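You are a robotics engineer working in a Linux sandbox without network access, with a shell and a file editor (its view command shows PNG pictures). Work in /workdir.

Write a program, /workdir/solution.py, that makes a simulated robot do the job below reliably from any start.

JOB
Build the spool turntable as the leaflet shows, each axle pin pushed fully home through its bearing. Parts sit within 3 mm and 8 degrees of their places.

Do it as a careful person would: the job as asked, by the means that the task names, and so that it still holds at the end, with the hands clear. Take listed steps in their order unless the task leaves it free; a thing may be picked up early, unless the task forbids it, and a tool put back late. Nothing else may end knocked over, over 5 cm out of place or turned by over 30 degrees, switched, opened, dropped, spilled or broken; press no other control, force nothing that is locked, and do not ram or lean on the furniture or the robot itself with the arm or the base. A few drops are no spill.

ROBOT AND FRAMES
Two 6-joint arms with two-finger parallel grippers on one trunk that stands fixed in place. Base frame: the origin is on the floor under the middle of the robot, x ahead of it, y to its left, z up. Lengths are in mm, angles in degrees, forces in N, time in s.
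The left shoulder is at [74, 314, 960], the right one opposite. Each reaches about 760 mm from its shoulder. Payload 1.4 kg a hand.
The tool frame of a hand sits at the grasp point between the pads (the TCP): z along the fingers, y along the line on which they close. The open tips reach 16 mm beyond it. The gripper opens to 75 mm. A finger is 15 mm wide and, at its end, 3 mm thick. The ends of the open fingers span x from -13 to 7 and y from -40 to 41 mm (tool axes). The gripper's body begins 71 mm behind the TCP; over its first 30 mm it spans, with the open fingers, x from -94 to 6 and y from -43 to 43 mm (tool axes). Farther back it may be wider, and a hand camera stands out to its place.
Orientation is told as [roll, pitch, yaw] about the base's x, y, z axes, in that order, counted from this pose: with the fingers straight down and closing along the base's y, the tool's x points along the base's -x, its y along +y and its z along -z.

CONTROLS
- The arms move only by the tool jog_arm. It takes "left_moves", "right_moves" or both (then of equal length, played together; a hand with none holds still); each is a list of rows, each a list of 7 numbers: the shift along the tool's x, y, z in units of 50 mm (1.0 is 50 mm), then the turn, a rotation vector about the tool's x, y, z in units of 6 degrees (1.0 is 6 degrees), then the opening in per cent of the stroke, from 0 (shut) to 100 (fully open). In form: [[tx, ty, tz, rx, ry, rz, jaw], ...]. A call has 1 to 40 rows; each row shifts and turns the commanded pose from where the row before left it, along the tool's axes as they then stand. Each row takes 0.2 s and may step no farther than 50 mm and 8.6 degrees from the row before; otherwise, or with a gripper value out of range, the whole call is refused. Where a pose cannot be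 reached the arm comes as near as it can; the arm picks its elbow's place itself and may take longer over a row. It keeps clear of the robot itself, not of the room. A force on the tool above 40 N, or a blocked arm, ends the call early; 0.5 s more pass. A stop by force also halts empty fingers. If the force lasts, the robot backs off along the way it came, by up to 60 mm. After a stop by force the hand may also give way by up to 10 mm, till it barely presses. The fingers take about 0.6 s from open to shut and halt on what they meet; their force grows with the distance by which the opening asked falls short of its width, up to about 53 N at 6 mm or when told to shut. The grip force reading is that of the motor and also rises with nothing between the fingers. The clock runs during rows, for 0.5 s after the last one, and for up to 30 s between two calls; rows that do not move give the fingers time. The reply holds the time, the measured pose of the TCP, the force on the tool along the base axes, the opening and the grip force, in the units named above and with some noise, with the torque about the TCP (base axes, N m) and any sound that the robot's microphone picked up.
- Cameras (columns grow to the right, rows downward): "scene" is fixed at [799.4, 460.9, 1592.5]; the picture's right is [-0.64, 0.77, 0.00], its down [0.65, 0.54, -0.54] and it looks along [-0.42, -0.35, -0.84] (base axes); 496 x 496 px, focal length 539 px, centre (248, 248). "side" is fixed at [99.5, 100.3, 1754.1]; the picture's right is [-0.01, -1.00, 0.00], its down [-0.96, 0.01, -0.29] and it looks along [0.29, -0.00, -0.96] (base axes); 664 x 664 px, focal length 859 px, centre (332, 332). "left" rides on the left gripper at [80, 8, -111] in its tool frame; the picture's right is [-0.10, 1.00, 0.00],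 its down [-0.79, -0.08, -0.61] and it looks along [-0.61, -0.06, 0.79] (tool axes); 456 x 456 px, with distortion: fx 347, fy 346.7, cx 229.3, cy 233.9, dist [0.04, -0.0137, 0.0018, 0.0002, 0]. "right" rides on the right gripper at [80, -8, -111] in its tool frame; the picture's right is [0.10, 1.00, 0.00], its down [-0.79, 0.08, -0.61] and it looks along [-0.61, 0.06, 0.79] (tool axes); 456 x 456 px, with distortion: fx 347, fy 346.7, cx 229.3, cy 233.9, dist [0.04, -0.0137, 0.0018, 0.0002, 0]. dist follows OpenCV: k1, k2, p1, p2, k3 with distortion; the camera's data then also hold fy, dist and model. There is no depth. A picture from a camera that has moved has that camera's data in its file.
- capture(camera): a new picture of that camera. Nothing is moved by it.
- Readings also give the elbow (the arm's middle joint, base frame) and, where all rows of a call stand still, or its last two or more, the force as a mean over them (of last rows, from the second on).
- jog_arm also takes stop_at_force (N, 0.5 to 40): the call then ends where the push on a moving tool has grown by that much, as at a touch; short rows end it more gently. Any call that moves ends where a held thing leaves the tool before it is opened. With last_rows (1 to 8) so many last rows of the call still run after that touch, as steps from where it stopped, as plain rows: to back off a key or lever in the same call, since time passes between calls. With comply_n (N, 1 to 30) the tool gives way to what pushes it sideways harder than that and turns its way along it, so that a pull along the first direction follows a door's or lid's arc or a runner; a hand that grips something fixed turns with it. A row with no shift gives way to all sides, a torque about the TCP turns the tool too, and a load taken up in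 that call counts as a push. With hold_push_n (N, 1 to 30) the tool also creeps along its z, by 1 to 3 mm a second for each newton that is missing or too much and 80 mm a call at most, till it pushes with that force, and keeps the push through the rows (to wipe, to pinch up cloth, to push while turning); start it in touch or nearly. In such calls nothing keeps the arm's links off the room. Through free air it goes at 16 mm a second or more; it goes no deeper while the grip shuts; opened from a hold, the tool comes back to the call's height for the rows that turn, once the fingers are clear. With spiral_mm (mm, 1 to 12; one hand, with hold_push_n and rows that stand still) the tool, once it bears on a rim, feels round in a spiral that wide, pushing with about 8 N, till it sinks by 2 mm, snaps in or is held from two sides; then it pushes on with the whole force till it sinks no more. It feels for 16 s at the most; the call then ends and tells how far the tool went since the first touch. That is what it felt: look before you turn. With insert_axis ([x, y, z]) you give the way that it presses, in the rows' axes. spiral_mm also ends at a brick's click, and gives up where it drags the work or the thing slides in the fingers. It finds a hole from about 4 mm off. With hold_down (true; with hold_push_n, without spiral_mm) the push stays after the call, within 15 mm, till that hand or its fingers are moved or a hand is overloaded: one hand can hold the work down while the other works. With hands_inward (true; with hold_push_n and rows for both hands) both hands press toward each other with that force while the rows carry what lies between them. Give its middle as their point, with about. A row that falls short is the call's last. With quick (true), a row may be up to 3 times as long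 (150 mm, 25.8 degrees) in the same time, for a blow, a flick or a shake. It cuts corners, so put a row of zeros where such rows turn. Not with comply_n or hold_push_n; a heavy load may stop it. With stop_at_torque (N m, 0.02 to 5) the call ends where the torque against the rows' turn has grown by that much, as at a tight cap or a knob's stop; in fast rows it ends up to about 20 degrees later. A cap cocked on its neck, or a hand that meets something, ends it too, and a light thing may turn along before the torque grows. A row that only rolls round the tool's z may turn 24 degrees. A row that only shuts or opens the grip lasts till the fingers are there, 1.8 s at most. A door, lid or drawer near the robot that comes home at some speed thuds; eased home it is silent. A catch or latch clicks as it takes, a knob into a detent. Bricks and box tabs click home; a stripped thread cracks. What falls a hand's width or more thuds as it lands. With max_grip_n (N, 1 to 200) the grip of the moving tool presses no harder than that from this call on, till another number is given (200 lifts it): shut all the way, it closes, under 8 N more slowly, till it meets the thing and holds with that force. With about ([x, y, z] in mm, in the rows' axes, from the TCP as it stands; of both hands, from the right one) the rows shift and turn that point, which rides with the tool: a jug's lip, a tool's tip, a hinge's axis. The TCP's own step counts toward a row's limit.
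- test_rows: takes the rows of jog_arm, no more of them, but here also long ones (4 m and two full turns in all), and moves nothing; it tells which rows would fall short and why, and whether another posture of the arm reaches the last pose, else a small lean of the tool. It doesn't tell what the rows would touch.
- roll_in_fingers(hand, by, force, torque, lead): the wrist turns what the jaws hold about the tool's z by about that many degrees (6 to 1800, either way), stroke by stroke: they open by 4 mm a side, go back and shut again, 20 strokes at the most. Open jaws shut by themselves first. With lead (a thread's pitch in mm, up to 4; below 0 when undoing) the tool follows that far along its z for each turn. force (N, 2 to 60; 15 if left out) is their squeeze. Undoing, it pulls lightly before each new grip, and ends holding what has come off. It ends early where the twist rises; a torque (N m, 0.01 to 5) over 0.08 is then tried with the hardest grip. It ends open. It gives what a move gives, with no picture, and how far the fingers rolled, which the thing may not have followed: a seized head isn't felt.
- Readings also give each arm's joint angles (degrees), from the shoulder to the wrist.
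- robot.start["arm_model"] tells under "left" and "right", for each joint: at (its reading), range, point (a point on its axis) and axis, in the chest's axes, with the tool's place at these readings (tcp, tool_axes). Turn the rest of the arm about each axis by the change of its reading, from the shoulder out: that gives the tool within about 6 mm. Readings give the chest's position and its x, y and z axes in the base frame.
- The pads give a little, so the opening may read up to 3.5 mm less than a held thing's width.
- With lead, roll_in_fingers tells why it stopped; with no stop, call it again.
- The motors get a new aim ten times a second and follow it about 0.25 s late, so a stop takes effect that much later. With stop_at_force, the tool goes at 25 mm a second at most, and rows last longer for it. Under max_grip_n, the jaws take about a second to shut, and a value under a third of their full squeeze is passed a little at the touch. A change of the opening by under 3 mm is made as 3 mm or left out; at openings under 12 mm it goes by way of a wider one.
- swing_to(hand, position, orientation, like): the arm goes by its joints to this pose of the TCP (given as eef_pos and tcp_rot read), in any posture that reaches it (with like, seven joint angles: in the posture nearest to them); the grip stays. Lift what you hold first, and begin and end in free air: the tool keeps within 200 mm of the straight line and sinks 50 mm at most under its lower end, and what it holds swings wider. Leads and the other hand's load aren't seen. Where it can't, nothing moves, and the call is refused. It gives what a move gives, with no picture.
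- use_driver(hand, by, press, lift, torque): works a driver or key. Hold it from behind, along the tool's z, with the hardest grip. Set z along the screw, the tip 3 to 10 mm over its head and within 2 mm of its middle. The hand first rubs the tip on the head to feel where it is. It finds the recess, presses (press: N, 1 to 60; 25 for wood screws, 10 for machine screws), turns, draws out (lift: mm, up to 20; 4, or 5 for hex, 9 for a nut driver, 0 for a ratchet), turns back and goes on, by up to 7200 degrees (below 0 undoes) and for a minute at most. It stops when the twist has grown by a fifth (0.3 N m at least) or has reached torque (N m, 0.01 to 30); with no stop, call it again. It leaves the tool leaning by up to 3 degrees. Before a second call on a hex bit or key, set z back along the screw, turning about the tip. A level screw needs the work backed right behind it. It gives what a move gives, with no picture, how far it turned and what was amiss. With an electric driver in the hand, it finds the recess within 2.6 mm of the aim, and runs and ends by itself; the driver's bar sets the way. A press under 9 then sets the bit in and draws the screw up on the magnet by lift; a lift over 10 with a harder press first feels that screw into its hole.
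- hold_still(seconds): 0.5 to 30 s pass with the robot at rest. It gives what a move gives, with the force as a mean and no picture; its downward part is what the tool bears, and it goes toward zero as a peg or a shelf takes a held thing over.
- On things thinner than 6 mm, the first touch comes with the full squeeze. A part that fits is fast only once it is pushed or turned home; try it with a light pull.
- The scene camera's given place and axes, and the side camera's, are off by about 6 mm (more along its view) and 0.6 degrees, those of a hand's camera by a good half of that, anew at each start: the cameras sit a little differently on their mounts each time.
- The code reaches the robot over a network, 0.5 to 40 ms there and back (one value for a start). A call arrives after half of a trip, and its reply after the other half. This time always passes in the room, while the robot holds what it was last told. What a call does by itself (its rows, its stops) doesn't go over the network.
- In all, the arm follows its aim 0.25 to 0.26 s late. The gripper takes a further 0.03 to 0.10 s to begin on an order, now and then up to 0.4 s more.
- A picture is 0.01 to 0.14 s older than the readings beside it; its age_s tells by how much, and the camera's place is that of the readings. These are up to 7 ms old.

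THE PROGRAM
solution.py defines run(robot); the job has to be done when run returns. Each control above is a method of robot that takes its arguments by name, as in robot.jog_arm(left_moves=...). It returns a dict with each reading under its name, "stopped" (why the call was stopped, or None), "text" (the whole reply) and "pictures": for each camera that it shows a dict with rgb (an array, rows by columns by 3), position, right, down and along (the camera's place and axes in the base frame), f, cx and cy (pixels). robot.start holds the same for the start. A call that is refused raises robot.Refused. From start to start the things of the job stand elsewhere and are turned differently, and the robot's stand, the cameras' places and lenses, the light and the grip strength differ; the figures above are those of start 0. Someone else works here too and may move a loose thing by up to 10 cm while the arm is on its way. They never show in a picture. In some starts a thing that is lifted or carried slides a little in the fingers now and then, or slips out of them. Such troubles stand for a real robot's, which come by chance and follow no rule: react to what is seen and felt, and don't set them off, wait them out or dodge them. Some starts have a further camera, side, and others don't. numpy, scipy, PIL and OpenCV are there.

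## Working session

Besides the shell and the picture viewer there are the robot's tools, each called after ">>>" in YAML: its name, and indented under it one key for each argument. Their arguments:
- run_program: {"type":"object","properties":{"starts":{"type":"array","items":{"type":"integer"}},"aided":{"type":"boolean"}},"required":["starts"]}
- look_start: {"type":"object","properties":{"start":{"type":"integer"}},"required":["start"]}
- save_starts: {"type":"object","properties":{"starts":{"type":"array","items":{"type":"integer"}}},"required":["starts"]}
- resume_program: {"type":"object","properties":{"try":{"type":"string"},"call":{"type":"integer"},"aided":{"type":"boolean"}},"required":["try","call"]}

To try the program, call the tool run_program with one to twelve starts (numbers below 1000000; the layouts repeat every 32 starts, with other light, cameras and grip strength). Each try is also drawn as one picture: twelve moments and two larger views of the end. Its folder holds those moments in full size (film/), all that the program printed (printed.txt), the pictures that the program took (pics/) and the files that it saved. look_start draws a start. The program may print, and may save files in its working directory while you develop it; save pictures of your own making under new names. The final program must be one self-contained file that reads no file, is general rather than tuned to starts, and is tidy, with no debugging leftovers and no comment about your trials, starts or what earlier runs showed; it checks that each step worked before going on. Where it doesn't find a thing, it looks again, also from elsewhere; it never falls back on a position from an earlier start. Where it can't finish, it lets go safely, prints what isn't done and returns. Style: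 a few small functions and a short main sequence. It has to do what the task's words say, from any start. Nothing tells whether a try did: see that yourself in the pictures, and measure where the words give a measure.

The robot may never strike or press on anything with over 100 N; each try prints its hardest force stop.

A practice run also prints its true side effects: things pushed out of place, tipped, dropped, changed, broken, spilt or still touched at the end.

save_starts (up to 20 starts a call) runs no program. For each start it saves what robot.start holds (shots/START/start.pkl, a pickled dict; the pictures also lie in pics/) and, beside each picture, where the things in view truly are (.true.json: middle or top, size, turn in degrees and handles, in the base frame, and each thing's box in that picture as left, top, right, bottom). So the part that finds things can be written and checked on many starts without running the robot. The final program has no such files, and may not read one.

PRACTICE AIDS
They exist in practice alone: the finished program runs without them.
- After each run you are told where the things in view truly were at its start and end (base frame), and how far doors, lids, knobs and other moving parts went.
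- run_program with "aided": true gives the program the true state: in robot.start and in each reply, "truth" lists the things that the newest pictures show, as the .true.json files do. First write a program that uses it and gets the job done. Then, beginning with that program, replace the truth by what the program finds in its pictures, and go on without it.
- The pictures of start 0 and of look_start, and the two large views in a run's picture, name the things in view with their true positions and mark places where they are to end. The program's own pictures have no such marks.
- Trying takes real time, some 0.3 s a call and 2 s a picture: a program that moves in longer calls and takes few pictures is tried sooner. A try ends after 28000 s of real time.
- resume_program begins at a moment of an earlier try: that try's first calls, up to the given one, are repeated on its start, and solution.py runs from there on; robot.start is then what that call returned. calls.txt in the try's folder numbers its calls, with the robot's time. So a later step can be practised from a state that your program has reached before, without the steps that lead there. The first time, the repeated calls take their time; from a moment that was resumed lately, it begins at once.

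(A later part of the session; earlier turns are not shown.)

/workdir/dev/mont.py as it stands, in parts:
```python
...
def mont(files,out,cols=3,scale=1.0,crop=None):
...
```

```bash
cd /workdir && cat src/d_arm.py src/e_hands.py
```

```text
# ---------------------------------------------------------------- arms

JOINTS = [0, 1, 3, 4, 5, 6]
FRICTION = np.array([0.4, 1.4, 0.85, 0.7, 0.55, 0.5])    # how far each joint trails its command
SCATTER = np.array([0.25, 0.14, 0.16, 0.16, 0.11, 0.11])  # how exactly each joint can be set
STEADY_ELBOW = 52                                         # a straighter arm is slow to come to rest


class Arm:
    """One arm: its kinematics, and moves that make up for the friction in its joints."""

    def __init__(self, robot, side):
        model, chest = robot.start["arm_model"][side], robot.start["chest position"]
        self.robot, self.side, self.reply = robot, side, robot.start
        self.zero, self.limits = np.array(model["at"])[JOINTS], np.array(model["range"])[JOINTS]
        self.pivots, self.axes = np.array(model["point"])[JOINTS] + chest, np.array(model["axis"])[JOINTS]
        self.axes /= norm(self.axes, axis=1, keepdims=True)
        axes = Rotation.from_matrix(np.transpose(model["tool_axes"])).as_matrix()
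        self.tool = frame(axes, np.add(model["tcp"], chest))
        self.command, self.jaw = self.pose, 100.0
        self.bias, self.band = np.zeros(6), FRICTION.copy()

    @property
    def pose(self):
        turn = Rotation.from_euler("xyz", self.reply[self.side + "_tcp_rot"], degrees=True).as_matrix()
        return frame(turn, self.reply[self.side + "_eef_pos"]) @ pitched(180)

    @property
    def joints(self):
        return self.solve(self.pose, np.array(self.reply[self.side + "_joint angles"])[JOINTS])[0]

    @property
    def width(self):
        return self.reply[self.side + "_gripper_width"]

    def facing(self, place):
        """The heading from the shoulder to a place."""
        return direction(np.subtract(place[:2], self.pivots[0, :2]))

    def forward(self, joints):
        """The tool pose at these joint angles, and its Jacobian in the tool's axes."""
        pose, axes, pivots = np.eye(4), [], []
        for axis, pivot, angle in zip(self.axes, self.pivots, np.radians(joints - self.zero)):
            axes.append(pose[:3, :3] @ axis)
            pivots.append(apply(pose, pivot))
            turn = cv2.Rodrigues(axis * angle)[0]
            pose = pose @ frame(turn, pivot - turn @ pivot)
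        pose = pose @ self.tool
        shifts = np.radians(np.cross(axes, pose[:3, 3] - pivots))
        return pose, np.c_[shifts @ pose[:3, :3], axes @ pose[:3, :3]].T

    def solve(self, goal, joints, margin=0.0):
        """The joint angles that come nearest to the goal, and whether they reach it."""
        low, high = self.limits[:, 0] + margin, self.limits[:, 1] - margin
        high[2] -= 2 * margin
        for _ in range(40):
            pose, jacobian = self.forward(joints)
            error = untwist(inv(pose) @ goal)
            if norm(error) < 0.005:
                return joints, True
            step = np.linalg.solve(jacobian.T @ jacobian + 0.01 * np.eye(6), jacobian.T @ error)
            joints = np.clip(joints + step / max(1, abs(step).max() / 20), low, high)
        return joints, False

    def ease(self, *goals):
        """How well the arm reaches all these poses: 0 not at all, 1 with the elbow well bent."""
        bend = STEADY_ELBOW
        for goal in goals:
            joints, reached = self.solve(goal, np.array([-self.facing(goal[:3, 3]), 30, 100, 30, 90, 0]), 5)
            if not reached:
                return 0
            bend = min(bend, joints[2])
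        return bend / STEADY_ELBOW

    def send(self, poses, **options):
        """Commands the poses in turn, a row each where the step allows it."""
        rows = []
        for pose in poses:
            step = untwist(inv(self.command) @ pose)
            count = int(max(norm(step[:3]) / 48, norm(step[3:]) / 8.4)) + 1
            turn = twist(step / count)[:3, :3]
            for i in range(count):
                shift = step[:3] / count @ np.linalg.matrix_power(turn, i)
                rows.append([float(v) for v in (*shift / 50, *step[3:] / count / 6, self.jaw)])
            self.command = pose
        for i in range(0, len(rows), 40):
            self.reply = self.robot.jog_arm(**{self.side + "_moves": rows[i:i + 40]}, **options)
            if self.reply["stopped"]:
                self.command = self.pose
                return False
        return True

    def drive(self, path, learn=(0, 0), relax=True):
        """Follows a path of joint angles, leading each moving joint by its friction."""
        steps = np.diff(path, axis=0)
        leads = np.sign(steps) * (np.ptp(path, axis=0) > 0.05) * self.band
        aims = [path[0] + 0.8 * leads[0], *(path[1:] + leads), *[path[-1] + leads[-1]] * 3] + [path[-1]] * relax
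        aims += aims[-1:] * (8 if path[:, 2].min() < STEADY_ELBOW - 8 else 0)
        done = self.send([self.forward(aim + self.bias)[0] for aim in aims])
        short = np.clip(path[-1] - self.joints, -1.5, 1.5) * (leads[-1] != 0) * done
        self.bias = np.clip(self.bias + learn[0] * short, -2, 2)
        self.band = np.clip(self.band + learn[1] * short * np.sign(leads[-1]), 0.5 * FRICTION, 1.6 * FRICTION)
        return done

    def move(self, *goals, pace=30.0, touching=False, relax=True):
        """Goes through the goals in straight lines, about `pace` mm a row, and eases into each."""
        path, start = [self.joints], self.pose
        for goal in goals:
            step = untwist(inv(start) @ goal)
            count = int(max(norm(step[:3]), 5 * norm(step[3:])) / pace) + 3
            for share in np.sin(np.linspace(-0.3, 0.5, count + 1)[1:] * np.pi):
                joints, reached = self.solve(start @ twist(step * (share + 0.809) / 1.809), path[-1], 2.5)
                path.append(joints)
            if not reached:
                raise Trouble(f"the {self.side} hand cannot reach {goal[:3, 3].round()}")
            start = goal
        return self.drive(np.array(path), (0, 0) if touching else (0.7, 0.05), relax)

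    def nudge(self, goal, point, tolerance):
        """Brings `point` (a pose in the tool) to where `goal` puts it, with as few joints as will do."""
        for _ in range(6):
            joints = self.joints
            there = self.forward(joints)[0] @ point
            error = untwist(inv(there) @ goal @ point) / tolerance
            if abs(error).max() < 1:
                return
            effect = np.transpose([untwist(inv(there) @ self.forward(joints + unit)[0] @ point) / tolerance
                                   for unit in np.eye(6)])
            plans = []
            for used in np.array(list(product((0, 1), repeat=6))[1:]):
                step = np.linalg.lstsq(effect * used, error, rcond=None)[0] * used
                plans.append((norm(effect @ step - error) ** 2 + norm(effect * used * SCATTER) ** 2, step))
            step = min(plans, key=lambda plan: plan[0])[1]
            self.drive(joints + np.outer([0, 0.5, 0.85, 1], step), (0.35, 0.25))

    def grip(self, width, force=200):
        """Sets the opening (mm) and returns the width at which the fingers halt."""
        self.jaw = min(100.0, width / 0.75)
        self.send([self.command] * (7 if width == 0 else 3), max_grip_n=force)
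        return self.width


# ---------------------------------------------------------------- seeing hands

TIP = np.array([4, 0, 14.5])    # the end of the fingers, in the tool's axes
LIFT = 60                       # how far over its work a hand travels
LEANS = (15, 20, 25, 30, 35, 40, 44)
PARKS = {"left": ((270, 380, 960), 0, 5), "right": ((270, -380, 960), 0, 5)}
VANTAGES = {"left": [((320, 220, 1000), 0, 10), ((350, 40, 1000), -20, 15), ((440, 180, 980), 0, 18),
                     ((250, 200, 1000), -10, 0), ((400, 330, 990), 0, 12), ((430, -40, 980), -20, 30)],
            "right": [((340, -190, 1000), 8, 10), ((390, -60, 990), 15, 18), ((270, -150, 1000), 10, 0),
                      ((420, -300, 990), 0, 14), ((300, -40, 1000), 25, 8)]}


def pinch(ahead, up, lean, heading=0):
    """The tool pose that has the ends of the fingers so far ahead of the origin and above it."""
    return at(yaw=heading) @ hand((ahead, 0, up), 0, lean) @ at(*-TIP)


class Hand(Arm):
    """An arm with its camera. Its readings are off by some degrees, so it keeps its own map of the parts."""

    def __init__(self, robot, side):
        super().__init__(robot, side)
        self.mount, self.known, self.held, self.taken = None, {}, None, None
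        self.focus = np.eye(4)     # the pose in the tool that is steered: the held part, or the thing to be gripped
        self.bridge = np.eye(4)    # from the other hand's map to this one's

    def look(self):
        picture = self.robot.capture(camera=self.side)["pictures"][self.side]
        if self.mount is None:
            self.mount = camera_mount(picture, self.pose, self.width)
        view = View(picture, self.pose @ self.mount)
        view.free[365:] = 0
        view.hide(finger_shape(round(self.width)), self.pose)
        if self.held:
            self.check_held(view)
        return view

    def check_held(self, view):
        """Follows the held part as it sits, or slides, between the fingers."""
        pose, quality = view.fit(self.held, self.pose @ self.taken, (1, 0.01, 1, 0.01, 3, 0.01))
        self.focus = inv(self.pose) @ pose
        view.hide(self.held, pose)

    def locate(self, shape, view=None):
        """Finds in a new picture a large part that is about where it was last seen."""
        view = view or self.look()
        pose, quality = track(view, shape, self.known[shape])
        if quality < 0.42:
            del self.known[shape]
            raise Trouble(f"the {shape.name} is not where it was")
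        self.known[shape] = pose
        return view

    def survey(self, *shapes):
        """Looks over the table, from one place after another, till these large parts are known."""
        for vantage in VANTAGES[self.side] * 2:
            missing = [shape for shape in shapes if shape not in self.known]
            if not missing:
                return
            self.travel(hand(*vantage))
            view = self.look()
            middle = view.pose[:3, :3] @ (0, -0.3, 1)
            table = at(*view.pose[:3, 3] + middle * (TABLE - view.pose[2, 3]) / middle[2])
            found = {shape: discover(view, shape, table) for shape in missing}
            self.known.update({shape: pose for shape, pose in found.items() if pose is not None})
        raise Trouble(f"the {missing[0].name} is not to be seen")

    def link(self, other):
        """Ties the two maps together at the base, which both hands have just seen."""
        turn = direction((inv(self.known[BASE]) @ other.known[BASE])[:3, 0])
        self.bridge = self.known[BASE] @ at(yaw=120 * round(turn / 120)) @ inv(other.known[BASE])
        other.bridge = inv(self.bridge)

    def adopt(self, other, shape):
        self.known[shape] = self.bridge @ other.known[shape]

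    def rise(self):
        if self.pose[2, 3] < TABLE + 85:
            self.move(raised(self.pose, LIFT), pace=15)

    def travel(self, goal):
        self.rise()
        self.move(goal, pace=25 if self.held else 40)

    def park(self):
        self.travel(hand(*PARKS[self.side]))

    def choose(self, options, tools):
        """The first of the options whose tool poses the arm reaches best, also from above."""
        best = 0, None
        for option in options:
            ease = self.ease(*(raised(tool, height) for tool in tools(option) for height in (LIFT, 0)))
            best = max(best, (ease, option), key=lambda pair: pair[0])
            if ease == 1:
                break
        if not best[0]:
            raise Trouble(f"the {self.side} hand cannot reach its work")
        return best[1]

    def goal(self, shape, site):
        """The tool pose that puts the focus at a site of a large part."""
        return self.known[shape] @ site @ inv(self.focus)

    def miss(self, shape, site):
        """Where the focus stands in the axes of that site."""
        return untwist(inv(self.known[shape] @ site) @ self.pose @ self.focus)

    def come_over(self, shape, site):
        """Travels to above a site of a large part, and looks at the part from there."""
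        for _ in range(3):
            goal = self.goal(shape, site)
            self.travel(raised(goal, LIFT))
            view = self.locate(shape)
            if norm((self.goal(shape, site) - goal)[:3, 3]) < 30:
                return view
        raise Trouble(f"the {shape.name} does not stay in its place")

    def steer(self, shape, site, tolerance, above=8):
        """Moves till the picture shows the focus at the site, within a tolerance in the site's axes."""
        self.move(raised(self.goal(shape, site), above), pace=12)
        self.locate(shape)
        first = self.known[shape]
        for patience in (1, 1, 1, 1, 1.3, 1.6, 2):
            miss = self.miss(shape, site)
            if (abs(miss) < patience * np.array(tolerance)).all():
                return
            if norm(miss[:3]) > 25 or norm((self.known[shape] - first)[:3, 3]) > 8:
                break
            if norm(miss[:3]) > 4:
                self.move(self.goal(shape, site), pace=4)
            self.nudge(self.goal(shape, site), self.focus, 0.75 * np.array(tolerance))
            self.locate(shape)
        raise Trouble(f"the {self.side} hand did not get into line with the {shape.name}")

    def approach(self, shape, site, grips, opening, tolerance):
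        """Brings the open fingers to a site, in the first of the grips that suits the arm."""
        self.focus = inv(self.choose(grips, lambda grip: [self.known[shape] @ site @ grip]))
        self.grip(opening)
        self.come_over(shape, site)
        self.steer(shape, site, tolerance)

    def clamp(self, size, force=200):
        """Shuts the fingers on something of this size."""
        if not size[0] < self.grip(0, force) < size[1]:
            self.grip(min(75, size[1] + 15))
            raise Trouble(f"the {self.side} hand missed its grip")

    def hold(self, part, pose):
        """Notes that the part, seen at this pose, now sits squarely between the fingers."""
        seen = inv(self.pose) @ pose
        square = at(seen[0, 3], 0, seen[2, 3]) @ pitched(np.degrees(np.arctan2(seen[0, 2], seen[2, 2])))
        self.held = part
        self.focus = self.taken = square @ at(yaw=180 * (seen[:3, 0] @ square[:3, 0] < 0))

    def let_go(self, opening):
        self.grip(opening)
        self.held = None
```

```bash
cd /workdir && cat src/f_steps.py dev/trace.py dev/m1.py
```

```text
# ---------------------------------------------------------------- steps

def facing_site(arm, shape, site=np.eye(4)):
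    """A site of a large part, turned so that its x points away from the arm's shoulder."""
    pose = arm.known[shape] @ site
    return site @ at(yaw=arm.facing(pose[:3, 3]) - direction(pose[:3, 0]))


def work_spot(left, right):
    """A place for the base, near its own, that is free of the other parts and suits both arms."""
    base = left.known[BASE][:3, 3]
    left.adopt(right, PLATTER)
    others = np.vstack([apply(left.known[shape], shape.points) for shape in (STAND, BOARD, PLATTER)])
    front = min(others[:, 0].min(), base[0] - BASE.radius) + BASE.radius

    def cost(spot):
        room = norm(others[:, :2] - spot[:2], axis=1).min()
        far_left = norm(spot[:2] - left.pivots[0, :2])
        far_right = norm(apply(right.bridge, spot)[:2] - right.pivots[0, :2])
        return (0.2 * norm(spot - base) + 10 * max(0, 105 - room) + 5 * max(0, front - spot[0])
                + max(0, far_left - 470) + max(0, far_right - 520) + max(0, 400 - far_left))

    return min((base + (x, y, 0) for x, y in product(range(-160, 161, 10), repeat=2)), key=cost)


def shift_base(arm, shift, turn):
    """Lifts the base a little by its cone, and sets it down shifted and turned."""
    site = facing_site(arm, BASE) @ at(yaw=-turn / 2)
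    grips = [pinch(-4, 23, lean, aside) for lean in LEANS[:5] for aside in (0, -15, 15)]
    ends = arm.known[BASE] @ site, at(*shift) @ arm.known[BASE] @ at(yaw=turn) @ site
    arm.approach(BASE, site, [arm.choose(grips, lambda grip: [end @ grip for end in ends])], 34, (2, 2, 2, 2, 2, 5))
    arm.clamp((4, 20), 25)
    start, in_hand = arm.known[BASE], inv(arm.pose) @ arm.known[BASE]
    way = [at(*np.multiply(shift, share)) @ start @ at(0, 0, height, turn * share) @ inv(in_hand)
           for share, height in ((0, 14), (0.33, 14), (0.67, 14), (1, 14), (1, 1))]
    arm.move(*way, pace=14)
    arm.grip(34)
    arm.known[BASE] = arm.pose @ in_hand
    arm.rise()
    arm.locate(BASE)


def fork_turn(left, fork, spot):
    """The turn of the base that makes this fork face the left shoulder."""
    return wrap(left.facing(spot) + 180 - direction((left.known[BASE] @ fork)[:3, 0]))


def set_base(left, right):
    spot = work_spot(left, right)
    shift, turn = spot - left.known[BASE][:3, 3], wrap(fork_turn(left, FORKS[0], spot), 120)
    if norm(shift) < 15 and abs(turn) < 12:
        return
    if norm(left.known[BASE][:2, 3] - left.pivots[0, :2]) < 590:
        shift_base(left, shift, turn)
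    else:
        left.park()
        right.adopt(left, BASE)
        shift_base(right, shift, turn)
        right.park()
        left.adopt(right, BASE)


def pick(arm, seat, site, grips, size):
    """Takes a small part from its seat; `size` is its width between the fingers."""
    arm.approach(seat.holder, site, grips, size + 18, (1.5, 1.5, 1.5, 1.5, 2.5, 2))
    arm.clamp((size - 4, size + 1.5))
    arm.hold(seat.part, arm.known[seat.holder] @ site)
    seat.filled = False
    arm.rise()


def seated(view, base, seat):
    pose, quality = view.fit(seat.shape, base @ seat.pose, (1.5, 1.5, 1.5, 2, 2, 2), (4, 3, 2, 1.5))
    view.items.append((seat.shape, pose, quality))
    say('  seated', seat.part.name, round(quality, 2), untwist(inv(base @ seat.pose) @ pose).round(1))


def place_wheel(left, seat):
    """Lowers the held bearing into the fork till the fingers are just over its walls, and lets it go."""
    sites = [seat.pose @ hand((0, 0, 0), heading, lean) @ frame(left.focus[:3, :3], 0)
             for lean in LEANS for heading in (0, 180)]
    site = left.choose(sites, lambda site: [left.goal(BASE, site)])
    left.come_over(BASE, raised(site, 22))
    left.steer(BASE, raised(site, 22), (1.7, 0.6, 2.2, 1.5, 3, 1.5), above=6)
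    height = 10.5 - apply(site @ inv(left.focus), TIP)[2] + site[2, 3]
    left.move(left.goal(BASE, raised(site, height)), pace=2.5, touching=True)
    left.locate(BASE)
    say('  wheel at', left.miss(BASE, raised(site, height)).round(1), 'height', height)
    left.let_go(22)
    left.rise()
    seat.filled = True
    seated(left.locate(BASE), left.known[BASE], seat)


def hold_base(right, left, fork, mode=0):
    """Presses the base onto the table with shut fingers, across from this fork."""
    right.adopt(left, BASE)
    site = fork @ at(-46 - 42, 0, -2)
    grips = [pitched(-20) @ pinch(0, 0, lean, heading) for lean in LEANS for heading in (-90, -105, -75)]
    right.approach(BASE, site, grips, 0, (3, 3, 3, 5, 5, 8))
    right.link(left)
    goal = right.goal(BASE, site)
    right.move(raised(goal, -8 - mode), pace=3, touching=True, relax=False)
    say('pressed', (right.pose - goal)[:3, 3], right.reply['right_wrist_force'])


def insert_pin(left, seat, depth):
    left.come_over(BASE, seat.pose @ at(-30))
    left.move(left.goal(BASE, seat.pose @ at(-30, 0, 8)), pace=12)
    left.locate(BASE)
    left.steer(BASE, seat.pose @ at(-24), (1.5, 0.7, 0.7, 3, 1.5, 1.5), above=0)
    for d in depth:
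        site = seat.pose @ at(d - 21)
        left.move(left.goal(BASE, site), pace=2.5, touching=True)
        say('push', d, 'miss', left.miss(BASE, site), left.reply['left_wrist_force'])
        left.locate(BASE)
        say('  pin from home', left.miss(BASE, seat.pose))
    left.let_go(26)
    left.rise()


def pin_gap(left, seat):
    view = left.locate(BASE)
    home = left.known[BASE] @ seat.pose
    fits = [view.fit(seat.shape, home @ at(-gap), (2, 0.5, 0.5, 10, 1, 1), (3, 2, 1.5)) for gap in range(0, 20, 2)]
    pose, quality = max(fits, key=lambda fit: fit[1])
    view.items.append((seat.shape, pose, quality))
    say('pin', round(quality, 2), untwist(inv(home) @ pose))
    return -(inv(home) @ pose)[0, 3]


def squeeze_pin(left, seat):
    gap = pin_gap(left, seat)
    grips = [pinch(-4, -2, lean, heading) for lean in LEANS for heading in (90, -90)]
    left.approach(BASE, seat.pose @ at(10.5 - gap / 2), grips, 35 + gap + 14, (2, 1.2, 1.2, 2, 2, 2))
    left.grip(0)
    left.grip(0)
    pin_gap(left, seat)
    left.grip(50)
    seat.filled = True
    pin_gap(left, seat)
    left.rise()
    pin_gap(left, seat)


def place_bearing(left):
    sites = [facing_site(left, BASE, POST.pose) @ at(yaw=aside) for aside in (0, -20, 20)]
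    site = left.choose(sites, lambda site: [left.goal(BASE, site)])
    left.come_over(BASE, raised(site, 12))
    left.steer(BASE, raised(site, 12), (0.6, 0.6, 1.5, 1.5, 1.5, 8), above=6)
    tr('skate','teal')
    for z in (0,-4):
        left.move(left.goal(BASE, raised(site, z)), pace=2.5, touching=True)
        left.locate(BASE)
        say('  bearing at', left.miss(BASE, site).round(1), left.reply['left_wrist_force'])
        tr('skate','teal')
    left.let_go(36)
    left.rise()
    POST.filled = True
    seated(left.locate(BASE), left.known[BASE], POST)


def platter_miss(left):
    """Where the platter stands from its seat, as the left hand sees it: a shift and a tilt."""
    view = left.locate(PLATTER)
    view.hide(PLATTER, left.known[PLATTER])
    left.locate(BASE, view)
    platter, seat = left.known[PLATTER], left.known[BASE] @ at(z=28)
    miss = np.r_[(platter - seat)[:3, 3], np.degrees(np.cross(seat[:3, 2], platter[:3, 2]))]
    say('  platter miss', miss.round(1)); tr('teal', 'platter')
    return miss


def place_platter(left, right):
    left.park()
    right.adopt(left, BASE)
    site = facing_site(right, PLATTER)
    ends = right.known[PLATTER] @ site, right.known[BASE] @ facing_site(right, BASE, at(z=28))
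    grip = right.choose([pinch(-4, 14, lean) for lean in LEANS], lambda grip: [end @ grip for end in ends])
    right.approach(PLATTER, site, [grip], 75, (2, 2, 2, 1.5, 1.5, 8))
    right.clamp((44, 52))
    right.hold(PLATTER, right.known[PLATTER] @ site)
    site = facing_site(right, BASE, at(z=28))
    right.travel(raised(right.goal(BASE, site), 45))
    watch = facing_site(left, BASE)
    views = [at(yaw=aside) @ hand((-125, 0, 95), 0, lean) for lean in (40, 35) for aside in (0, -15, -30, -45)]
    left.grip(0, 10)
    left.travel(left.known[BASE] @ watch @ left.choose(views, lambda tool: [left.known[BASE] @ watch @ tool]))
    right.known[PLATTER] = right.pose @ right.focus
    left.adopt(right, PLATTER)
    for height in (22, 13, 13, 13, 0, -4):
        miss = platter_miss(left) - np.r_[left.known[BASE][:3, 2] * height, 0, 0, 0]
        here = right.pose @ right.focus
        goal = frame(twist(-miss)[:3, :3] @ here[:3, :3], here[:3, 3] - miss[:3]) @ inv(right.focus)
        if norm(miss[:3]) > 4 or height < 5:
            right.move(goal, pace=3, touching=height < 5)
        if height > 5:
            right.nudge(goal, right.focus, np.array([0.5, 0.5, 1.2, 0.8, 0.8, 8]))
        say('  right F', right.reply['right_wrist_force'])
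        left.known[PLATTER] = at(*(right.pose @ right.focus - here)[:3, 3]) @ left.known[PLATTER]
    platter_miss(left)
    right.let_go(75)
    right.rise()
    right.park()
    platter_miss(left)
    left.park()


import pickle, time, os
np.set_printoptions(suppress=True,linewidth=200,precision=2)
LOG=[]; VIEWS=[]; SPY=[]
class Spy:
    def __init__(s,r): s._r=r; s.start=r.start; s.Refused=r.Refused; s.n=0; s.truth=r.start.get('truth'); LOG.append(('start',dict(r.start),None)); SPY.append(s)
    def __getattr__(s,name):
        f=getattr(s._r,name)
        def g(**k):
            rep=f(**k); s.n+=1; LOG.append(('cap' if name=='capture' else name,dict(rep),k))
            if rep.get('truth'): s.truth=rep['truth']
            if rep.get('stopped'): say('   STOPPED',name,rep['stopped'])
            return rep
        return g
_log=open('trace.txt','w')
def say(*a): print(f'[{SPY[0].n}]',*a,file=_log,flush=True)
def thing(tr,n): return [t for t in tr if t['name']==n]
def overlay(view,items,scale=2):
    m=cv2.resize((255*(view.image[:380,:,::-1].clip(0,255)/255.)**.75).astype(np.uint8),None,fx=scale,fy=scale,interpolation=cv2.INTER_CUBIC)
    for k,(shape,T,q) in enumerate(items):
        i=shape.visible(apply(inv(T),view.pose[:3,3]))
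        if not len(i): continue
        px=view.project(T,shape.points[i]); fr=sample(view.free,px[None])[0]
        for u,f in zip((px+.5)*scale-.5,fr):
            if abs(u).max()<5000 and (f>.99 or shape.radius<40): cv2.circle(m,(int(u[0]*16),int(u[1]*16)),7,(255,0,255) if shape.radius>40 else (255,0,0),-1,cv2.LINE_AA,4)
        cv2.putText(m,f'{shape.name} {q:.2f}',(3,m.shape[0]-30-22*k),0,.7,(0,255,0),2)
    cv2.putText(m,f'call {view.n}',(3,m.shape[0]-6),0,.7,(0,255,0),2)
    return m
def save():
    os.makedirs('ov',exist_ok=True)
    for v in VIEWS: cv2.imwrite(f'ov/{v.n:04d}.jpg',overlay(v,v.items))
    pickle.dump(LOG,open('log.pkl','wb')); pickle.dump([(v.n,v.pose,v.tool,v.width,[(s.name,T,q) for s,T,q in v.items]) for v in VIEWS],open('fits.pkl','wb'))
def hook(owner,name,after=None,before=None):
    f=owner[name] if isinstance(owner,dict) else getattr(owner,name)
    def g(*a,**k):
        if before: before(*a,**k)
        try: r=f(*a,**k)
        except Trouble as e:
            if not hasattr(e,'said'): e.said=1; say('TROUBLE in',name,':',e)
            raise
        if after: after(r,*a,**k)
        return r
    if isinstance(owner,dict): owner[name]=g
    else: setattr(owner,name,g)
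def pose6(T): return np.r_[T[:3,3],Rotation.from_matrix(T[:3,:3]).as_euler('xyz',degrees=True)].round(1)
if 'Hand' in globals():
    def _v(r,v,*a): v.items=[]; v.n=SPY[0].n; v.last=None
    hook(View,'__init__',_v)
    def _f(r,v,shape,*a,**k): v.last=(shape,*r)
    hook(View,'fit',_f)
    def _l(r,h): r.tool=h.pose; r.width=h.width; VIEWS.append(r)
    hook(Hand,'look',_l)
    def _t(r,v,shape,guess,*a,**k): v.items.append((loaded(shape),*r)); say(f'  track {shape.name} q{r[1]:.2f}',pose6(r[0]),'moved',untwist(inv(guess)@r[0]).round(1))
    hook(globals(),'track',_t)
    def _d(r,v,shape,*a):
        say('  discover',shape.name,None if r is None else pose6(r))
        if r is not None: v.items.append((shape,r,v.last[2]))
    hook(globals(),'discover',_d)
    def _h(r,h,v): v.items.append((h.held,h.pose@h.focus,v.last[2])); say(f'  held {h.held.name} q{v.last[2]:.2f}',pose6(pitched(180)@h.focus),'w',h.width)
    hook(Hand,'check_held',_h)
    hook(Arm,'grip',lambda r,h,w,*a: say(f'  grip {h.side} {w} -> {r}',h.reply[h.side+'_gripper_force']))
    hook(Arm,'nudge',lambda r,h,g,p,t: say('  nudged to',untwist(inv(h.pose@p)@g@p).round(1)),lambda h,g,p,t: say('  nudge from',untwist(inv(h.pose@p)@g@p).round(1)))
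    hook(Hand,'steer',lambda r,h,s,site,*a,**k: say('  steered',h.miss(s,site).round(1),'lean',round(np.degrees(np.arccos(-h.pose[2,2]))),'j3',round(h.joints[2])))
    for _n in ('shift_base','pick','place_wheel','set_base','insert_pin','squeeze_pin','place_bearing','place_platter','hold_base'):
        if _n in globals(): hook(globals(),_n,None,lambda *a,_n=_n,**k: say('==',_n,[getattr(x,'name',getattr(x,'side',np.round(x,0) if isinstance(x,(float,np.ndarray)) and np.size(x)<4 else '')) for x in a]))
def checkpoint(*hands):
    sh={S.name:S for S in (BASE,STAND,BOARD,PLATTER,PIN,WHEEL,BEARING)}
    st=[{k:(({s.name:T for s,T in v.items()} if k=='known' else getattr(v,'name',v))) for k,v in h.__dict__.items() if k not in('robot','reply')} for h in hands]
    pickle.dump((st,[s.filled for s in SEATS]),open(f'state_{SPY[0].n}.pkl','wb')); say('CHECKPOINT')
def restore(robot,blob):
    sh={S.name:S for S in (BASE,STAND,BOARD,PLATTER,PIN,WHEEL,BEARING)}; out=[]
    sts,fl=pickle.loads(blob)
    for s,f in zip(SEATS,fl): s.filled=f
    for st in sts:
        h=Hand.__new__(Hand); h.__dict__.update(st); h.known={sh[k]:T for k,T in st['known'].items()}; h.held=sh.get(h.held); h.robot=robot; h.reply=robot.start; out.append(h)
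    return out
def tr(*names): say('truth',[(t['name'][:6],t['centre'],t['yaw'],t['tilt']) for t in SPY[0].truth or [] if any(n in t['name'] for n in names)])
def run(robot):
    robot=Spy(robot)
    try:
        left,right=Hand(robot,'left'),Hand(robot,'right')
        left.park(); right.survey(PLATTER,BASE); right.park(); left.survey(BASE,STAND,BOARD); right.link(left)
        set_base(left,right)
        order=sorted(range(3),key=lambda k:abs(fork_turn(left,FORKS[k],left.known[BASE][:3,3])))
        for i,k in enumerate(order):
            pick(left,STOCK[i],STOCK[i].pose,[pinch(-4,2,lean,heading) for lean in LEANS for heading in (0,180)],7)
            place_wheel(left,WHEEL_SEATS[k])
        for i,k in enumerate(order):
            checkpoint(left,right)
            if i: shift_base(left,(0,0,0),fork_turn(left,FORKS[k],left.known[BASE][:3,3]))
            pick(left,STOCK[4+i],STOCK[4+i].pose,[pinch(-2,-0.5,lean) for lean in (30,35,39)],14)
            hold_base(right,left,FORKS[k],[8,8,14][i])
            insert_pin(left,PIN_SEATS[k],[(8,15),(15,),(15,21,28)][i])
            p=right.pose; right.rise(); say('right rose',(right.pose-p)[:3,3],right.bias); right.park()
            squeeze_pin(left,PIN_SEATS[k])
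            tr('pin','teal')
        checkpoint(left,right)
        pick(left,STOCK[3],facing_site(left,STAND,PEDESTAL),[pinch(-2,-4.5,lean) for lean in LEANS],22)
        place_bearing(left)
        checkpoint(left,right)
        place_platter(left,right)
    finally: save()
```

```bash
cd /workdir && ls runs/ | tail -8 && ls runs/017_start0 && cat dev/tru.py && grep -n "truth" runs/017_start0/trace.txt | cut -c1-330 | head -8; tail -42 runs/017_start4/trace.txt | grep -v "track\|held" | cut -c1-250
```

```text
013_start0
014_start0
014_start4
015_start4
016_start21
016_start4
017_start0
017_start4
calls.txt
film
film.png
fits.pkl
log.pkl
ov
pics
printed.txt
solution.py
state_146.pkl
state_207.pkl
state_275.pkl
state_310.pkl
state_87.pkl
trace.txt
# print true position of things whenever it changes: run name-fragment
import pickle,sys
L=pickle.load(open(sys.argv[1]+'/log.pkl','rb')); last=None
for n,(k,r,a) in enumerate(L):
    t=[(x['centre'],x['yaw'],x['tilt']) for x in r.get('truth') or [] if sys.argv[2] in x['name']]
    if t and t!=last and k=='cap': print(n,*t,end=' | '); last=t
print()
164:[146] truth [('teal t', [417.0, 46.0, 748.0], 176.0, 0), ('yellow', [364.0, 288.0, 745.0], -74.0, 90), ('yellow', [377.0, 243.0, 745.0], -74.0, 90), ('yellow', [373.0, 75.0, 747.0], -125.0, 92), ('pin bo', [376.0, 243.0, 736.0], -74.0, 0)]
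232:[207] truth [('teal t', [412.0, 50.0, 748.0], -65.0, 0), ('yellow', [369.0, 80.0, 747.0], -125.0, 92), ('yellow', [377.0, 243.0, 745.0], -74.0, 90), ('yellow', [407.0, -3.0, 747.0], -7.0, 92), ('pin bo', [376.0, 243.0, 736.0], -74.0, 0)]
308:[275] truth [('teal t', [410.0, 58.0, 748.0], 54.0, 0), ('yellow', [404.0, 5.0, 747.0], -7.0, 92), ('yellow', [367.0, 89.0, 747.0], -126.0, 93), ('yellow', [458.0, 79.0, 747.0], 113.0, 92), ('pin bo', [376.0, 243.0, 736.0], -74.0, 0)]
333:[303] truth [('teal t', [410.0, 58.0, 748.0], 54.0, 0), ('skate ', [373.0, 85.0, 747.0], -126.0, 90), ('skate ', [405.0, 12.0, 746.0], 174.0, 90), ('skate ', [452.0, 77.0, 746.0], 114.0, 90), ('skate ', [409.0, 58.0, 775.0], -108.0, 1)]
337:[305] truth [('teal t', [410.0, 58.0, 748.0], 54.0, 0), ('skate ', [373.0, 85.0, 747.0], -126.0, 90), ('skate ', [405.0, 12.0, 746.0], 174.0, 90), ('skate ', [452.0, 77.0, 746.0], 114.0, 90), ('skate ', [410.0, 58.0, 762.0], -108.0, 1)]
341:[307] truth [('teal t', [410.0, 58.0, 748.0], 54.0, 0), ('skate ', [373.0, 85.0, 747.0], -126.0, 90), ('skate ', [405.0, 12.0, 746.0], 174.0, 90), ('skate ', [452.0, 77.0, 746.0], 114.0, 90), ('skate ', [409.0, 58.0, 762.0], -108.0, 1)]
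359:[324] truth [('teal t', [410.0, 58.0, 748.0], 54.0, 0), ('orange', [411.0, 53.0, 821.0], 115.0, 1)]
366:[332] truth [('teal t', [410.0, 58.0, 748.0], 54.0, 0), ('orange', [408.0, 58.0, 794.0], 115.0, 1)]
[365]   nudged to [ 3.7 -0.3  3.6  0.8 -0.6 -2.8]
[365]   right F [1.8, 1.7, -1.8]
[366]   platter miss [-2.4 -2.9 17.4 -0.5  0.1 -0. ]
[366] truth [('teal t', [473.0, 5.0, 748.0], 177.0, 0), ('orange', [470.0, 3.0, 792.0], 129.0, 1)]
[367]   nudge from [-1.6  0.3  1.8  0.   0.4  0.1]
[373]   nudged to [ 0.6  0.2  1.9 -0.5  0.2  2. ]
[373]   right F [1.4, 0.2, -1.5]
[374]   platter miss [-1.4  0.9 11.   0.3  0.1  0. ]
[374] truth [('teal t', [473.0, 5.0, 748.0], 177.0, 0), ('orange', [471.0, 6.0, 785.0], 127.0, 1)]
[374]   nudge from [ 0.2 -0.9  2.  -0.3  0.1 -0. ]
[380]   nudged to [ 0.1 -0.6  1.6  0.2  0.1 -1.5]
[380]   right F [0.0, 1.1, -1.1]
[381]   platter miss [-0.5 -0.  11.7  0.2 -0.4  0. ]
[381] truth [('teal t', [473.0, 5.0, 748.0], 177.0, 0), ('orange', [471.0, 5.0, 786.0], 128.0, 0)]
[381]   nudge from [ 0.1  0.4  1.3  0.1  0.5 -0. ]
[386]   nudged to [ 0.2 -0.3  1.1  0.1  0.5 -0.2]
[386]   right F [0.7, 0.7, -1.1]
[387]   platter miss [-0.7 -0.1 11.9  0.  -0.4  0. ]
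[387] truth [('teal t', [473.0, 5.0, 748.0], 177.0, 0), ('orange', [471.0, 5.0, 786.0], 129.0, 0)]
[388]   right F [0.9, -0.9, -0.3]
[389]   platter miss [ 0.3  2.7  7.6  0.5 -0.2  0. ]
[389] truth [('teal t', [473.0, 5.0, 748.0], 177.0, 0), ('orange', [473.0, 7.0, 781.0], 129.0, 1)]
[390]   right F [-1.1, -0.3, 3.9]
[391]   platter miss [ 0.9  1.7  6.8  0.5 -0.3  0. ]
[391] truth [('teal t', [473.0, 5.0, 748.0], 177.0, 0), ('orange', [473.0, 7.0, 781.0], 129.0, 0)]
[392]   grip right 75 -> 75.0 0.0
[395]   platter miss [  2.5  -1.    3.  -11.1   1.5  -0.7]
[395] truth [('teal t', [473.0, 5.0, 748.0], 177.0, 0), ('orange', [473.0, 9.0, 779.0], 129.0, 11)]
```

```bash
cd /workdir && python3 - <<'E'
import pickle
L=pickle.load(open('runs/017_start0/log.pkl','rb'))
for t in L[0][1]['truth']: print({k:v for k,v in t.items() if k not in('box',)})
E
```

```text
{'name': 'teal turntable base', 'centre': [433.0, 41.0, 748.0], 'size': [120.0, 120.0, 37.0], 'yaw': 139.0, 'tilt': 0, 'foot_top_z': [730.0, 767.0]}
{'name': 'skate bearing', 'centre': [495.0, 321.0, 750.0], 'size': [22.0, 22.0, 7.0], 'yaw': -142.0, 'tilt': 90, 'foot_top_z': [739.0, 761.0]}
{'name': 'yellow axle pin', 'centre': [364.0, 288.0, 745.0], 'size': [14.0, 14.0, 35.0], 'yaw': -74.0, 'tilt': 90, 'foot_top_z': [738.0, 752.0]}
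{'name': 'skate bearing', 'centre': [498.0, 275.0, 750.0], 'size': [22.0, 22.0, 7.0], 'yaw': -143.0, 'tilt': 90, 'foot_top_z': [739.0, 761.0]}
{'name': 'yellow axle pin', 'centre': [377.0, 243.0, 745.0], 'size': [14.0, 14.0, 35.0], 'yaw': -74.0, 'tilt': 90, 'foot_top_z': [738.0, 752.0]}
{'name': 'skate bearing', 'centre': [501.0, 229.0, 750.0], 'size': [22.0, 22.0, 7.0], 'yaw': -143.0, 'tilt': 90, 'foot_top_z': [739.0, 761.0]}
{'name': 'yellow axle pin', 'centre': [389.0, 199.0, 745.0], 'size': [14.0, 14.0, 35.0], 'yaw': -74.0, 'tilt': 90, 'foot_top_z': [738.0, 752.0]}
{'name': 'skate bearing', 'centre': [503.0, 186.0, 751.0], 'size': [22.0, 22.0, 7.0], 'yaw': -87.0, 'tilt': 0, 'foot_top_z': [748.0, 755.0]}
{'name': 'orange spool platter', 'centre': [535.0, -220.0, 746.0], 'size': [140.0, 140.0, 33.0], 'yaw': 80.0, 'tilt': 0, 'foot_top_z': [730.0, 763.0]}
{'name': 'pin board', 'centre': [376.0, 243.0, 736.0], 'size': [140.0, 56.0, 11.0], 'yaw': -74.0, 'tilt': 0, 'foot_top_z': [730.0, 741.0]}
{'name': 'red scrap tray', 'centre': [510.0, 570.0, 741.0], 'size': [100.0, 80.0, 22.0], 'yaw': -90.0, 'tilt': 0, 'foot_top_z': [730.0, 752.0]}
{'name': 'knurled collar', 'centre': [400.0, 750.0, 736.0], 'size': [28.0, 28.0, 13.0], 'yaw': -90.0, 'tilt': 0, 'foot_top_z': [730.0, 743.0]}
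{'name': 'blue silicone sock', 'centre': [470.0, 700.0, 744.0], 'size': [36.0, 36.0, 29.0], 'yaw': -90.0, 'tilt': 0, 'foot_top_z': [730.0, 759.0]}
{'name': 'bearing stand', 'centre': [499.0, 253.0, 741.0], 'size': [180.0, 50.0, 23.0], 'yaw': -87.0, 'tilt': 0, 'foot_top_z': [730.0, 753.0]}
```

```bash
cd /workdir && python3 - <<'E'
import pickle
for run in ('017_start0','017_start4'):
    L=pickle.load(open(f'runs/{run}/log.pkl','rb')); last=None
    for n,(k,r,a) in enumerate(L):
        if k=='cap' and r.get('truth'):
            t=[(x['foot_top_z'],x['tilt']) for x in r['truth'] if 'axle' in x['name']]
            t=' '.join(f'{a[0]-730:.0f}-{a[1]-730:.0f}/{b}' for a,b in t)
            if t!=last and t: print(n,t,end=' | '); last=t
    print()
E
grep -n "\] pin " runs/017_start0/trace.txt | cut -c1-100
```

```text
3 8-22/90 8-22/90 8-22/90 | 100 8-22/90 8-22/90 71-85/91 | 108 8-22/90 8-22/90 63-78/90 | 110 8-22/90 8-22/90 18-32/89 | 112 8-22/90 8-22/90 11-25/91 | 125 8-22/90 8-22/90 10-24/90 | 127 8-22/90 8-22/90 10-25/91 | 132 8-22/90 8-22/90 8-25/92 | 142 8-22/90 8-22/90 9-25/90 | 144 8-22/90 8-22/90 7-26/92 | 171 70-84/91 8-22/90 7-26/92 | 178 65-79/89 8-22/90 7-26/92 | 180 19-33/90 8-22/90 7-26/92 | 182 10-24/91 8-22/90 7-26/92 | 186 10-24/90 8-22/90 7-26/92 | 192 8-24/93 8-22/90 7-26/92 | 203 9-25/90 8-22/90 8-27/91 | 205 8-25/92 8-22/90 7-26/92 | 220 7-26/92 8-22/90 7-26/92 | 232 7-26/92 70-84/91 7-26/92 | 241 7-26/92 65-79/90 7-26/92 | 243 7-26/92 18-32/90 7-26/92 | 245 7-26/92 11-25/91 7-26/92 | 249 7-26/92 10-25/91 7-26/92 | 251 7-26/92 10-24/90 7-26/92 | 253 7-26/92 9-24/92 7-26/92 | 255 7-26/92 9-24/91 7-26/92 | 261 7-26/92 9-24/93 7-26/92 | 271 7-26/92 9-24/90 7-26/92 | 273 7-26/92 8-25/93 7-26/92 | 352 7-26/93 8-26/93 7-26/93 | 
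3 8-22/90 8-22/90 8-22/90 | 123 8-22/90 8-22/90 67-81/90 | 132 8-22/90 8-22/90 57-71/90 | 134 8-22/90 8-22/90 19-34/91 | 136 8-22/90 8-22/90 10-24/90 | 140 8-22/90 8-22/90 10-25/90 | 142 8-22/90 8-22/90 10-24/90 | 144 8-22/90 8-22/90 10-25/91 | 150 8-22/90 8-22/90 7-25/94 | 165 8-22/90 8-22/90 9-24/90 | 167 8-22/90 8-22/90 9-24/91 | 195 66-80/89 8-22/90 9-24/91 | 202 66-81/89 8-22/90 9-24/91 | 205 59-74/90 8-22/90 9-24/91 | 207 21-36/89 8-22/90 9-24/91 | 209 11-25/91 8-22/90 9-24/91 | 212 10-25/91 8-22/90 9-24/91 | 214 9-24/90 8-22/90 9-24/91 | 220 9-24/92 8-22/90 9-24/92 | 237 9-24/90 8-22/90 9-24/91 | 239 8-25/92 8-22/90 9-24/91 | 254 7-26/92 8-22/90 7-26/92 | 266 7-26/92 66-81/91 7-26/92 | 271 7-26/92 67-81/91 7-26/92 | 274 7-26/92 60-74/89 7-26/92 | 276 7-26/92 18-32/89 7-26/92 | 278 7-26/92 11-25/90 7-26/92 | 288 7-26/92 9-24/91 7-26/92 | 290 7-26/92 10-25/90 7-26/92 | 292 7-26/92 10-24/91 7-26/92 | 294 7-26/92 10-24/90 7-26/92 | 300 7-26/92 9-24/92 7-26/92 | 314 8-26/92 9-24/90 8-26/92 | 316 7-26/92 9-24/91 7-26/92 | 
147:[132] pin 0.78 [-8.52 -0.3   0.18 -3.46 -0.28  0.19]
158:[142] pin 0.72 [-0.03  0.03  0.05 -0.5  -0.15  0.07]
161:[144] pin 0.68 [-0.04  0.12  0.11 -5.8  -0.2   0.1 ]
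163:[146] pin 0.67 [-0.17  0.09  0.03 -9.47 -0.2   0.19]
215:[192] pin 0.75 [-10.66  -0.21   0.19  -1.13  -0.33   0.03]
226:[203] pin 0.76 [-0.05  0.04  0.05  0.36 -0.23  0.08]
229:[205] pin 0.71 [-0.19  0.05 -0.07 -1.25 -0.27  0.26]
231:[207] pin 0.69 [-0.27 -0.15 -0.16 -5.33 -0.25  0.26]
291:[261] pin 0.84 [-3.05  0.6   0.11  0.19 -0.44 -0.6 ]
302:[271] pin 0.61 [-0.05  0.05 -0.08  4.11 -0.21  0.  ]
305:[273] pin 0.58 [-0.07 -0.09 -0.28 -6.72 -0.12  0.09]
307:[275] pin 0.78 [-0.46 -0.18 -0.19  7.42 -0.27  0.32]
```

```bash
cd /workdir && cat dev/zoom.py dev/mont.py && cat dev/dv.py | head -30; ls runs/017_start0/ov | tr '\n' ' '
```

```text
import sys,cv2,numpy as np
def zoom(f,x0,y0,x1,y1,s,gamma=0.7):
    m=cv2.imread(f) if isinstance(f,str) else f
    m=(255*(m[y0:y1,x0:x1]/255.)**gamma).astype(np.uint8)
    m=cv2.resize(m,None,fx=s,fy=s,interpolation=cv2.INTER_CUBIC)
    for x in range((x0//10+1)*10,x1,10):
        X=int((x-x0+.5)*s); cv2.line(m,(X,0),(X,6),(0,0,255)); 
        if x%20==0: cv2.putText(m,str(x),(X-12,18),0,0.4,(0,0,255))
    for y in range((y0//10+1)*10,y1,10):
        Y=int((y-y0+.5)*s); cv2.line(m,(0,Y),(6,Y),(0,0,255)); 
        if y%20==0: cv2.putText(m,str(y),(8,Y+4),0,0.4,(0,0,255))
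    return m
import sys,cv2,numpy as np
def mont(files,out,cols=3,scale=1.0,crop=None):
    ims=[]
    for f in files:
        m=cv2.imread(f) if isinstance(f,str) else f
        if crop: m=m[crop[1]:crop[3],crop[0]:crop[2]]
        m=cv2.resize(m,None,fx=scale,fy=scale,interpolation=cv2.INTER_CUBIC)
        if isinstance(f,str): cv2.putText(m,f.split('/')[-1][:-4],(3,14),0,0.5,(255,0,255),1)
        ims.append(m)
    h=max(m.shape[0] for m in ims);w=max(m.shape[1] for m in ims)
    rows=(len(ims)+cols-1)//cols
    W=np.zeros((h*rows,w*cols,3),np.uint8)
    for i,m in enumerate(ims): W[h*(i//cols):h*(i//cols)+m.shape[0],w*(i%cols):w*(i%cols)+m.shape[1]]=m
    cv2.imwrite(out,W)
if __name__=='__main__':
    mont(sys.argv[4:],sys.argv[1],int(sys.argv[2]),float(sys.argv[3]))
# offline helpers
import sys,glob,pickle,json,time
sys.path.insert(0,'dev')
for f in sorted(glob.glob('src/[a-d]_*.py')): exec(open(f).read())
from mont import mont
np.set_printoptions(suppress=True,linewidth=200,precision=2)
def toolpose(rep,h): return frame(Rotation.from_euler('xyz',rep[h+'_tcp_rot'],degrees=True).as_matrix(),rep[h+'_eef_pos'])@pitched(180)
def campose(p): return frame(Rotation.from_matrix(np.c_[p['right'],p['down'],p['along']]).as_matrix(),p['position'])
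def pics(run):
    out=[]
    for e in pickle.load(open(run+'/log.pkl','rb')):
        if 'left_eef_pos' in e[1]: last=e[1]
        if e[0]=='cap':
            for c,p in e[1]['pictures'].items(): out.append((c,p,e[1].get('truth'),last))
    return out
def overlay(view,items,scale=2,crop=None,outline=False,gamma=0.75,text=None,rgb=None):
    m=(255*((view.image if rgb is None else rgb)[...,::-1].clip(0,255)/255.)**gamma).astype(np.uint8); x0=y0=0
    if crop is not None: x0,y0,x1,y1=[int(max(0,c)) for c in crop]; m=m[y0:y1,x0:x1]
    m=cv2.resize(m,None,fx=scale,fy=scale,interpolation=cv2.INTER_CUBIC)
    for shape,T in items:
        i=shape.visible(apply(inv(T),view.pose[:3,3]),outline)
        if not len(i): continue
        px=view.project(T,shape.points[i]); fr=sample(view.free,px[None])[0]
        for u,f in zip((px-[x0,y0]+.5)*scale-.5,fr):
            if abs(u).max()<5000 and f>.99: cv2.circle(m,(int(u[0]*16),int(u[1]*16)),8,(255,0,255),-1,cv2.LINE_AA,4)
    if text: cv2.putText(m,text,(3,m.shape[0]-6),0,.5,(0,255,0),1)
    return m
def thing(tr,n): return [t for t in tr if t['name']==n]
NAMES={'base':'teal turntable base','bearing stand':'bearing stand','pin board':'pin board','platter':'orange spool platter'}
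0003.jpg 0006.jpg 0009.jpg 0011.jpg 0014.jpg 0019.jpg 0022.jpg 0024.jpg 0026.jpg 0030.jpg 0032.jpg 0034.jpg 0036.jpg 0039.jpg 0042.jpg 0044.jpg 0047.jpg 0049.jpg 0053.jpg 0055.jpg 0057.jpg 0061.jpg 0063.jpg 0066.jpg 0069.jpg 0071.jpg 0073.jpg 0077.jpg 0079.jpg 0082.jpg 0084.jpg 0087.jpg 0090.jpg 0092.jpg 0095.jpg 0100.jpg 0102.jpg 0105.jpg 0108.jpg 0110.jpg 0112.jpg 0119.jpg 0123.jpg 0125.jpg 0127.jpg 0132.jpg 0135.jpg 0137.jpg 0139.jpg 0142.jpg 0144.jpg 0146.jpg 0149.jpg 0151.jpg 0153.jpg 0159.jpg 0162.jpg 0164.jpg 0166.jpg 0171.jpg 0173.jpg 0175.jpg 0178.jpg 0180.jpg 0182.jpg 0184.jpg 0186.jpg 0192.jpg 0195.jpg 0197.jpg 0200.jpg 0203.jpg 0205.jpg 0207.jpg 0210.jpg 0212.jpg 0214.jpg 0220.jpg 0223.jpg 0225.jpg 0227.jpg 0232.jpg 0234.jpg 0238.jpg 0241.jpg 0243.jpg 0245.jpg 0249.jpg 0251.jpg 0253.jpg 0255.jpg 0261.jpg 0264.jpg 0266.jpg 0268.jpg 0271.jpg 0273.jpg 0275.jpg 0278.jpg 0280.jpg 0282.jpg 0286.jpg 0288.jpg 0296.jpg 0303.jpg 0305.jpg 0307.jpg 0310.jpg 0314.jpg 0316.jpg 0318.jpg 0324.jpg 0332.jpg 0340.jpg 0343.jpg 0344.jpg 0346.jpg 0348.jpg 0352.jpg 
```

```bash
cd /workdir && python3 - <<'E'
import sys; sys.path.insert(0,'dev')
import pickle,cv2,numpy as np
from mont import mont
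L=pickle.load(open('runs/017_start0/log.pkl','rb'))
ims=[]
for n in (142,144,205,273,303,310):
    p=list(L[n][1]['pictures'].values())[0]
    m=p['rgb'][...,::-1]
    m=(255*(m/255.)**.75).astype(np.uint8)[110:370,80:380]
    m=cv2.resize(m,None,fx=1.6,fy=1.6,interpolation=cv2.INTER_CUBIC); cv2.putText(m,str(n),(3,20),0,.7,(0,255,0),2); ims.append(m)
mont(ims,'/tmp/a.png',3)
E
```

```text
(no output)
```

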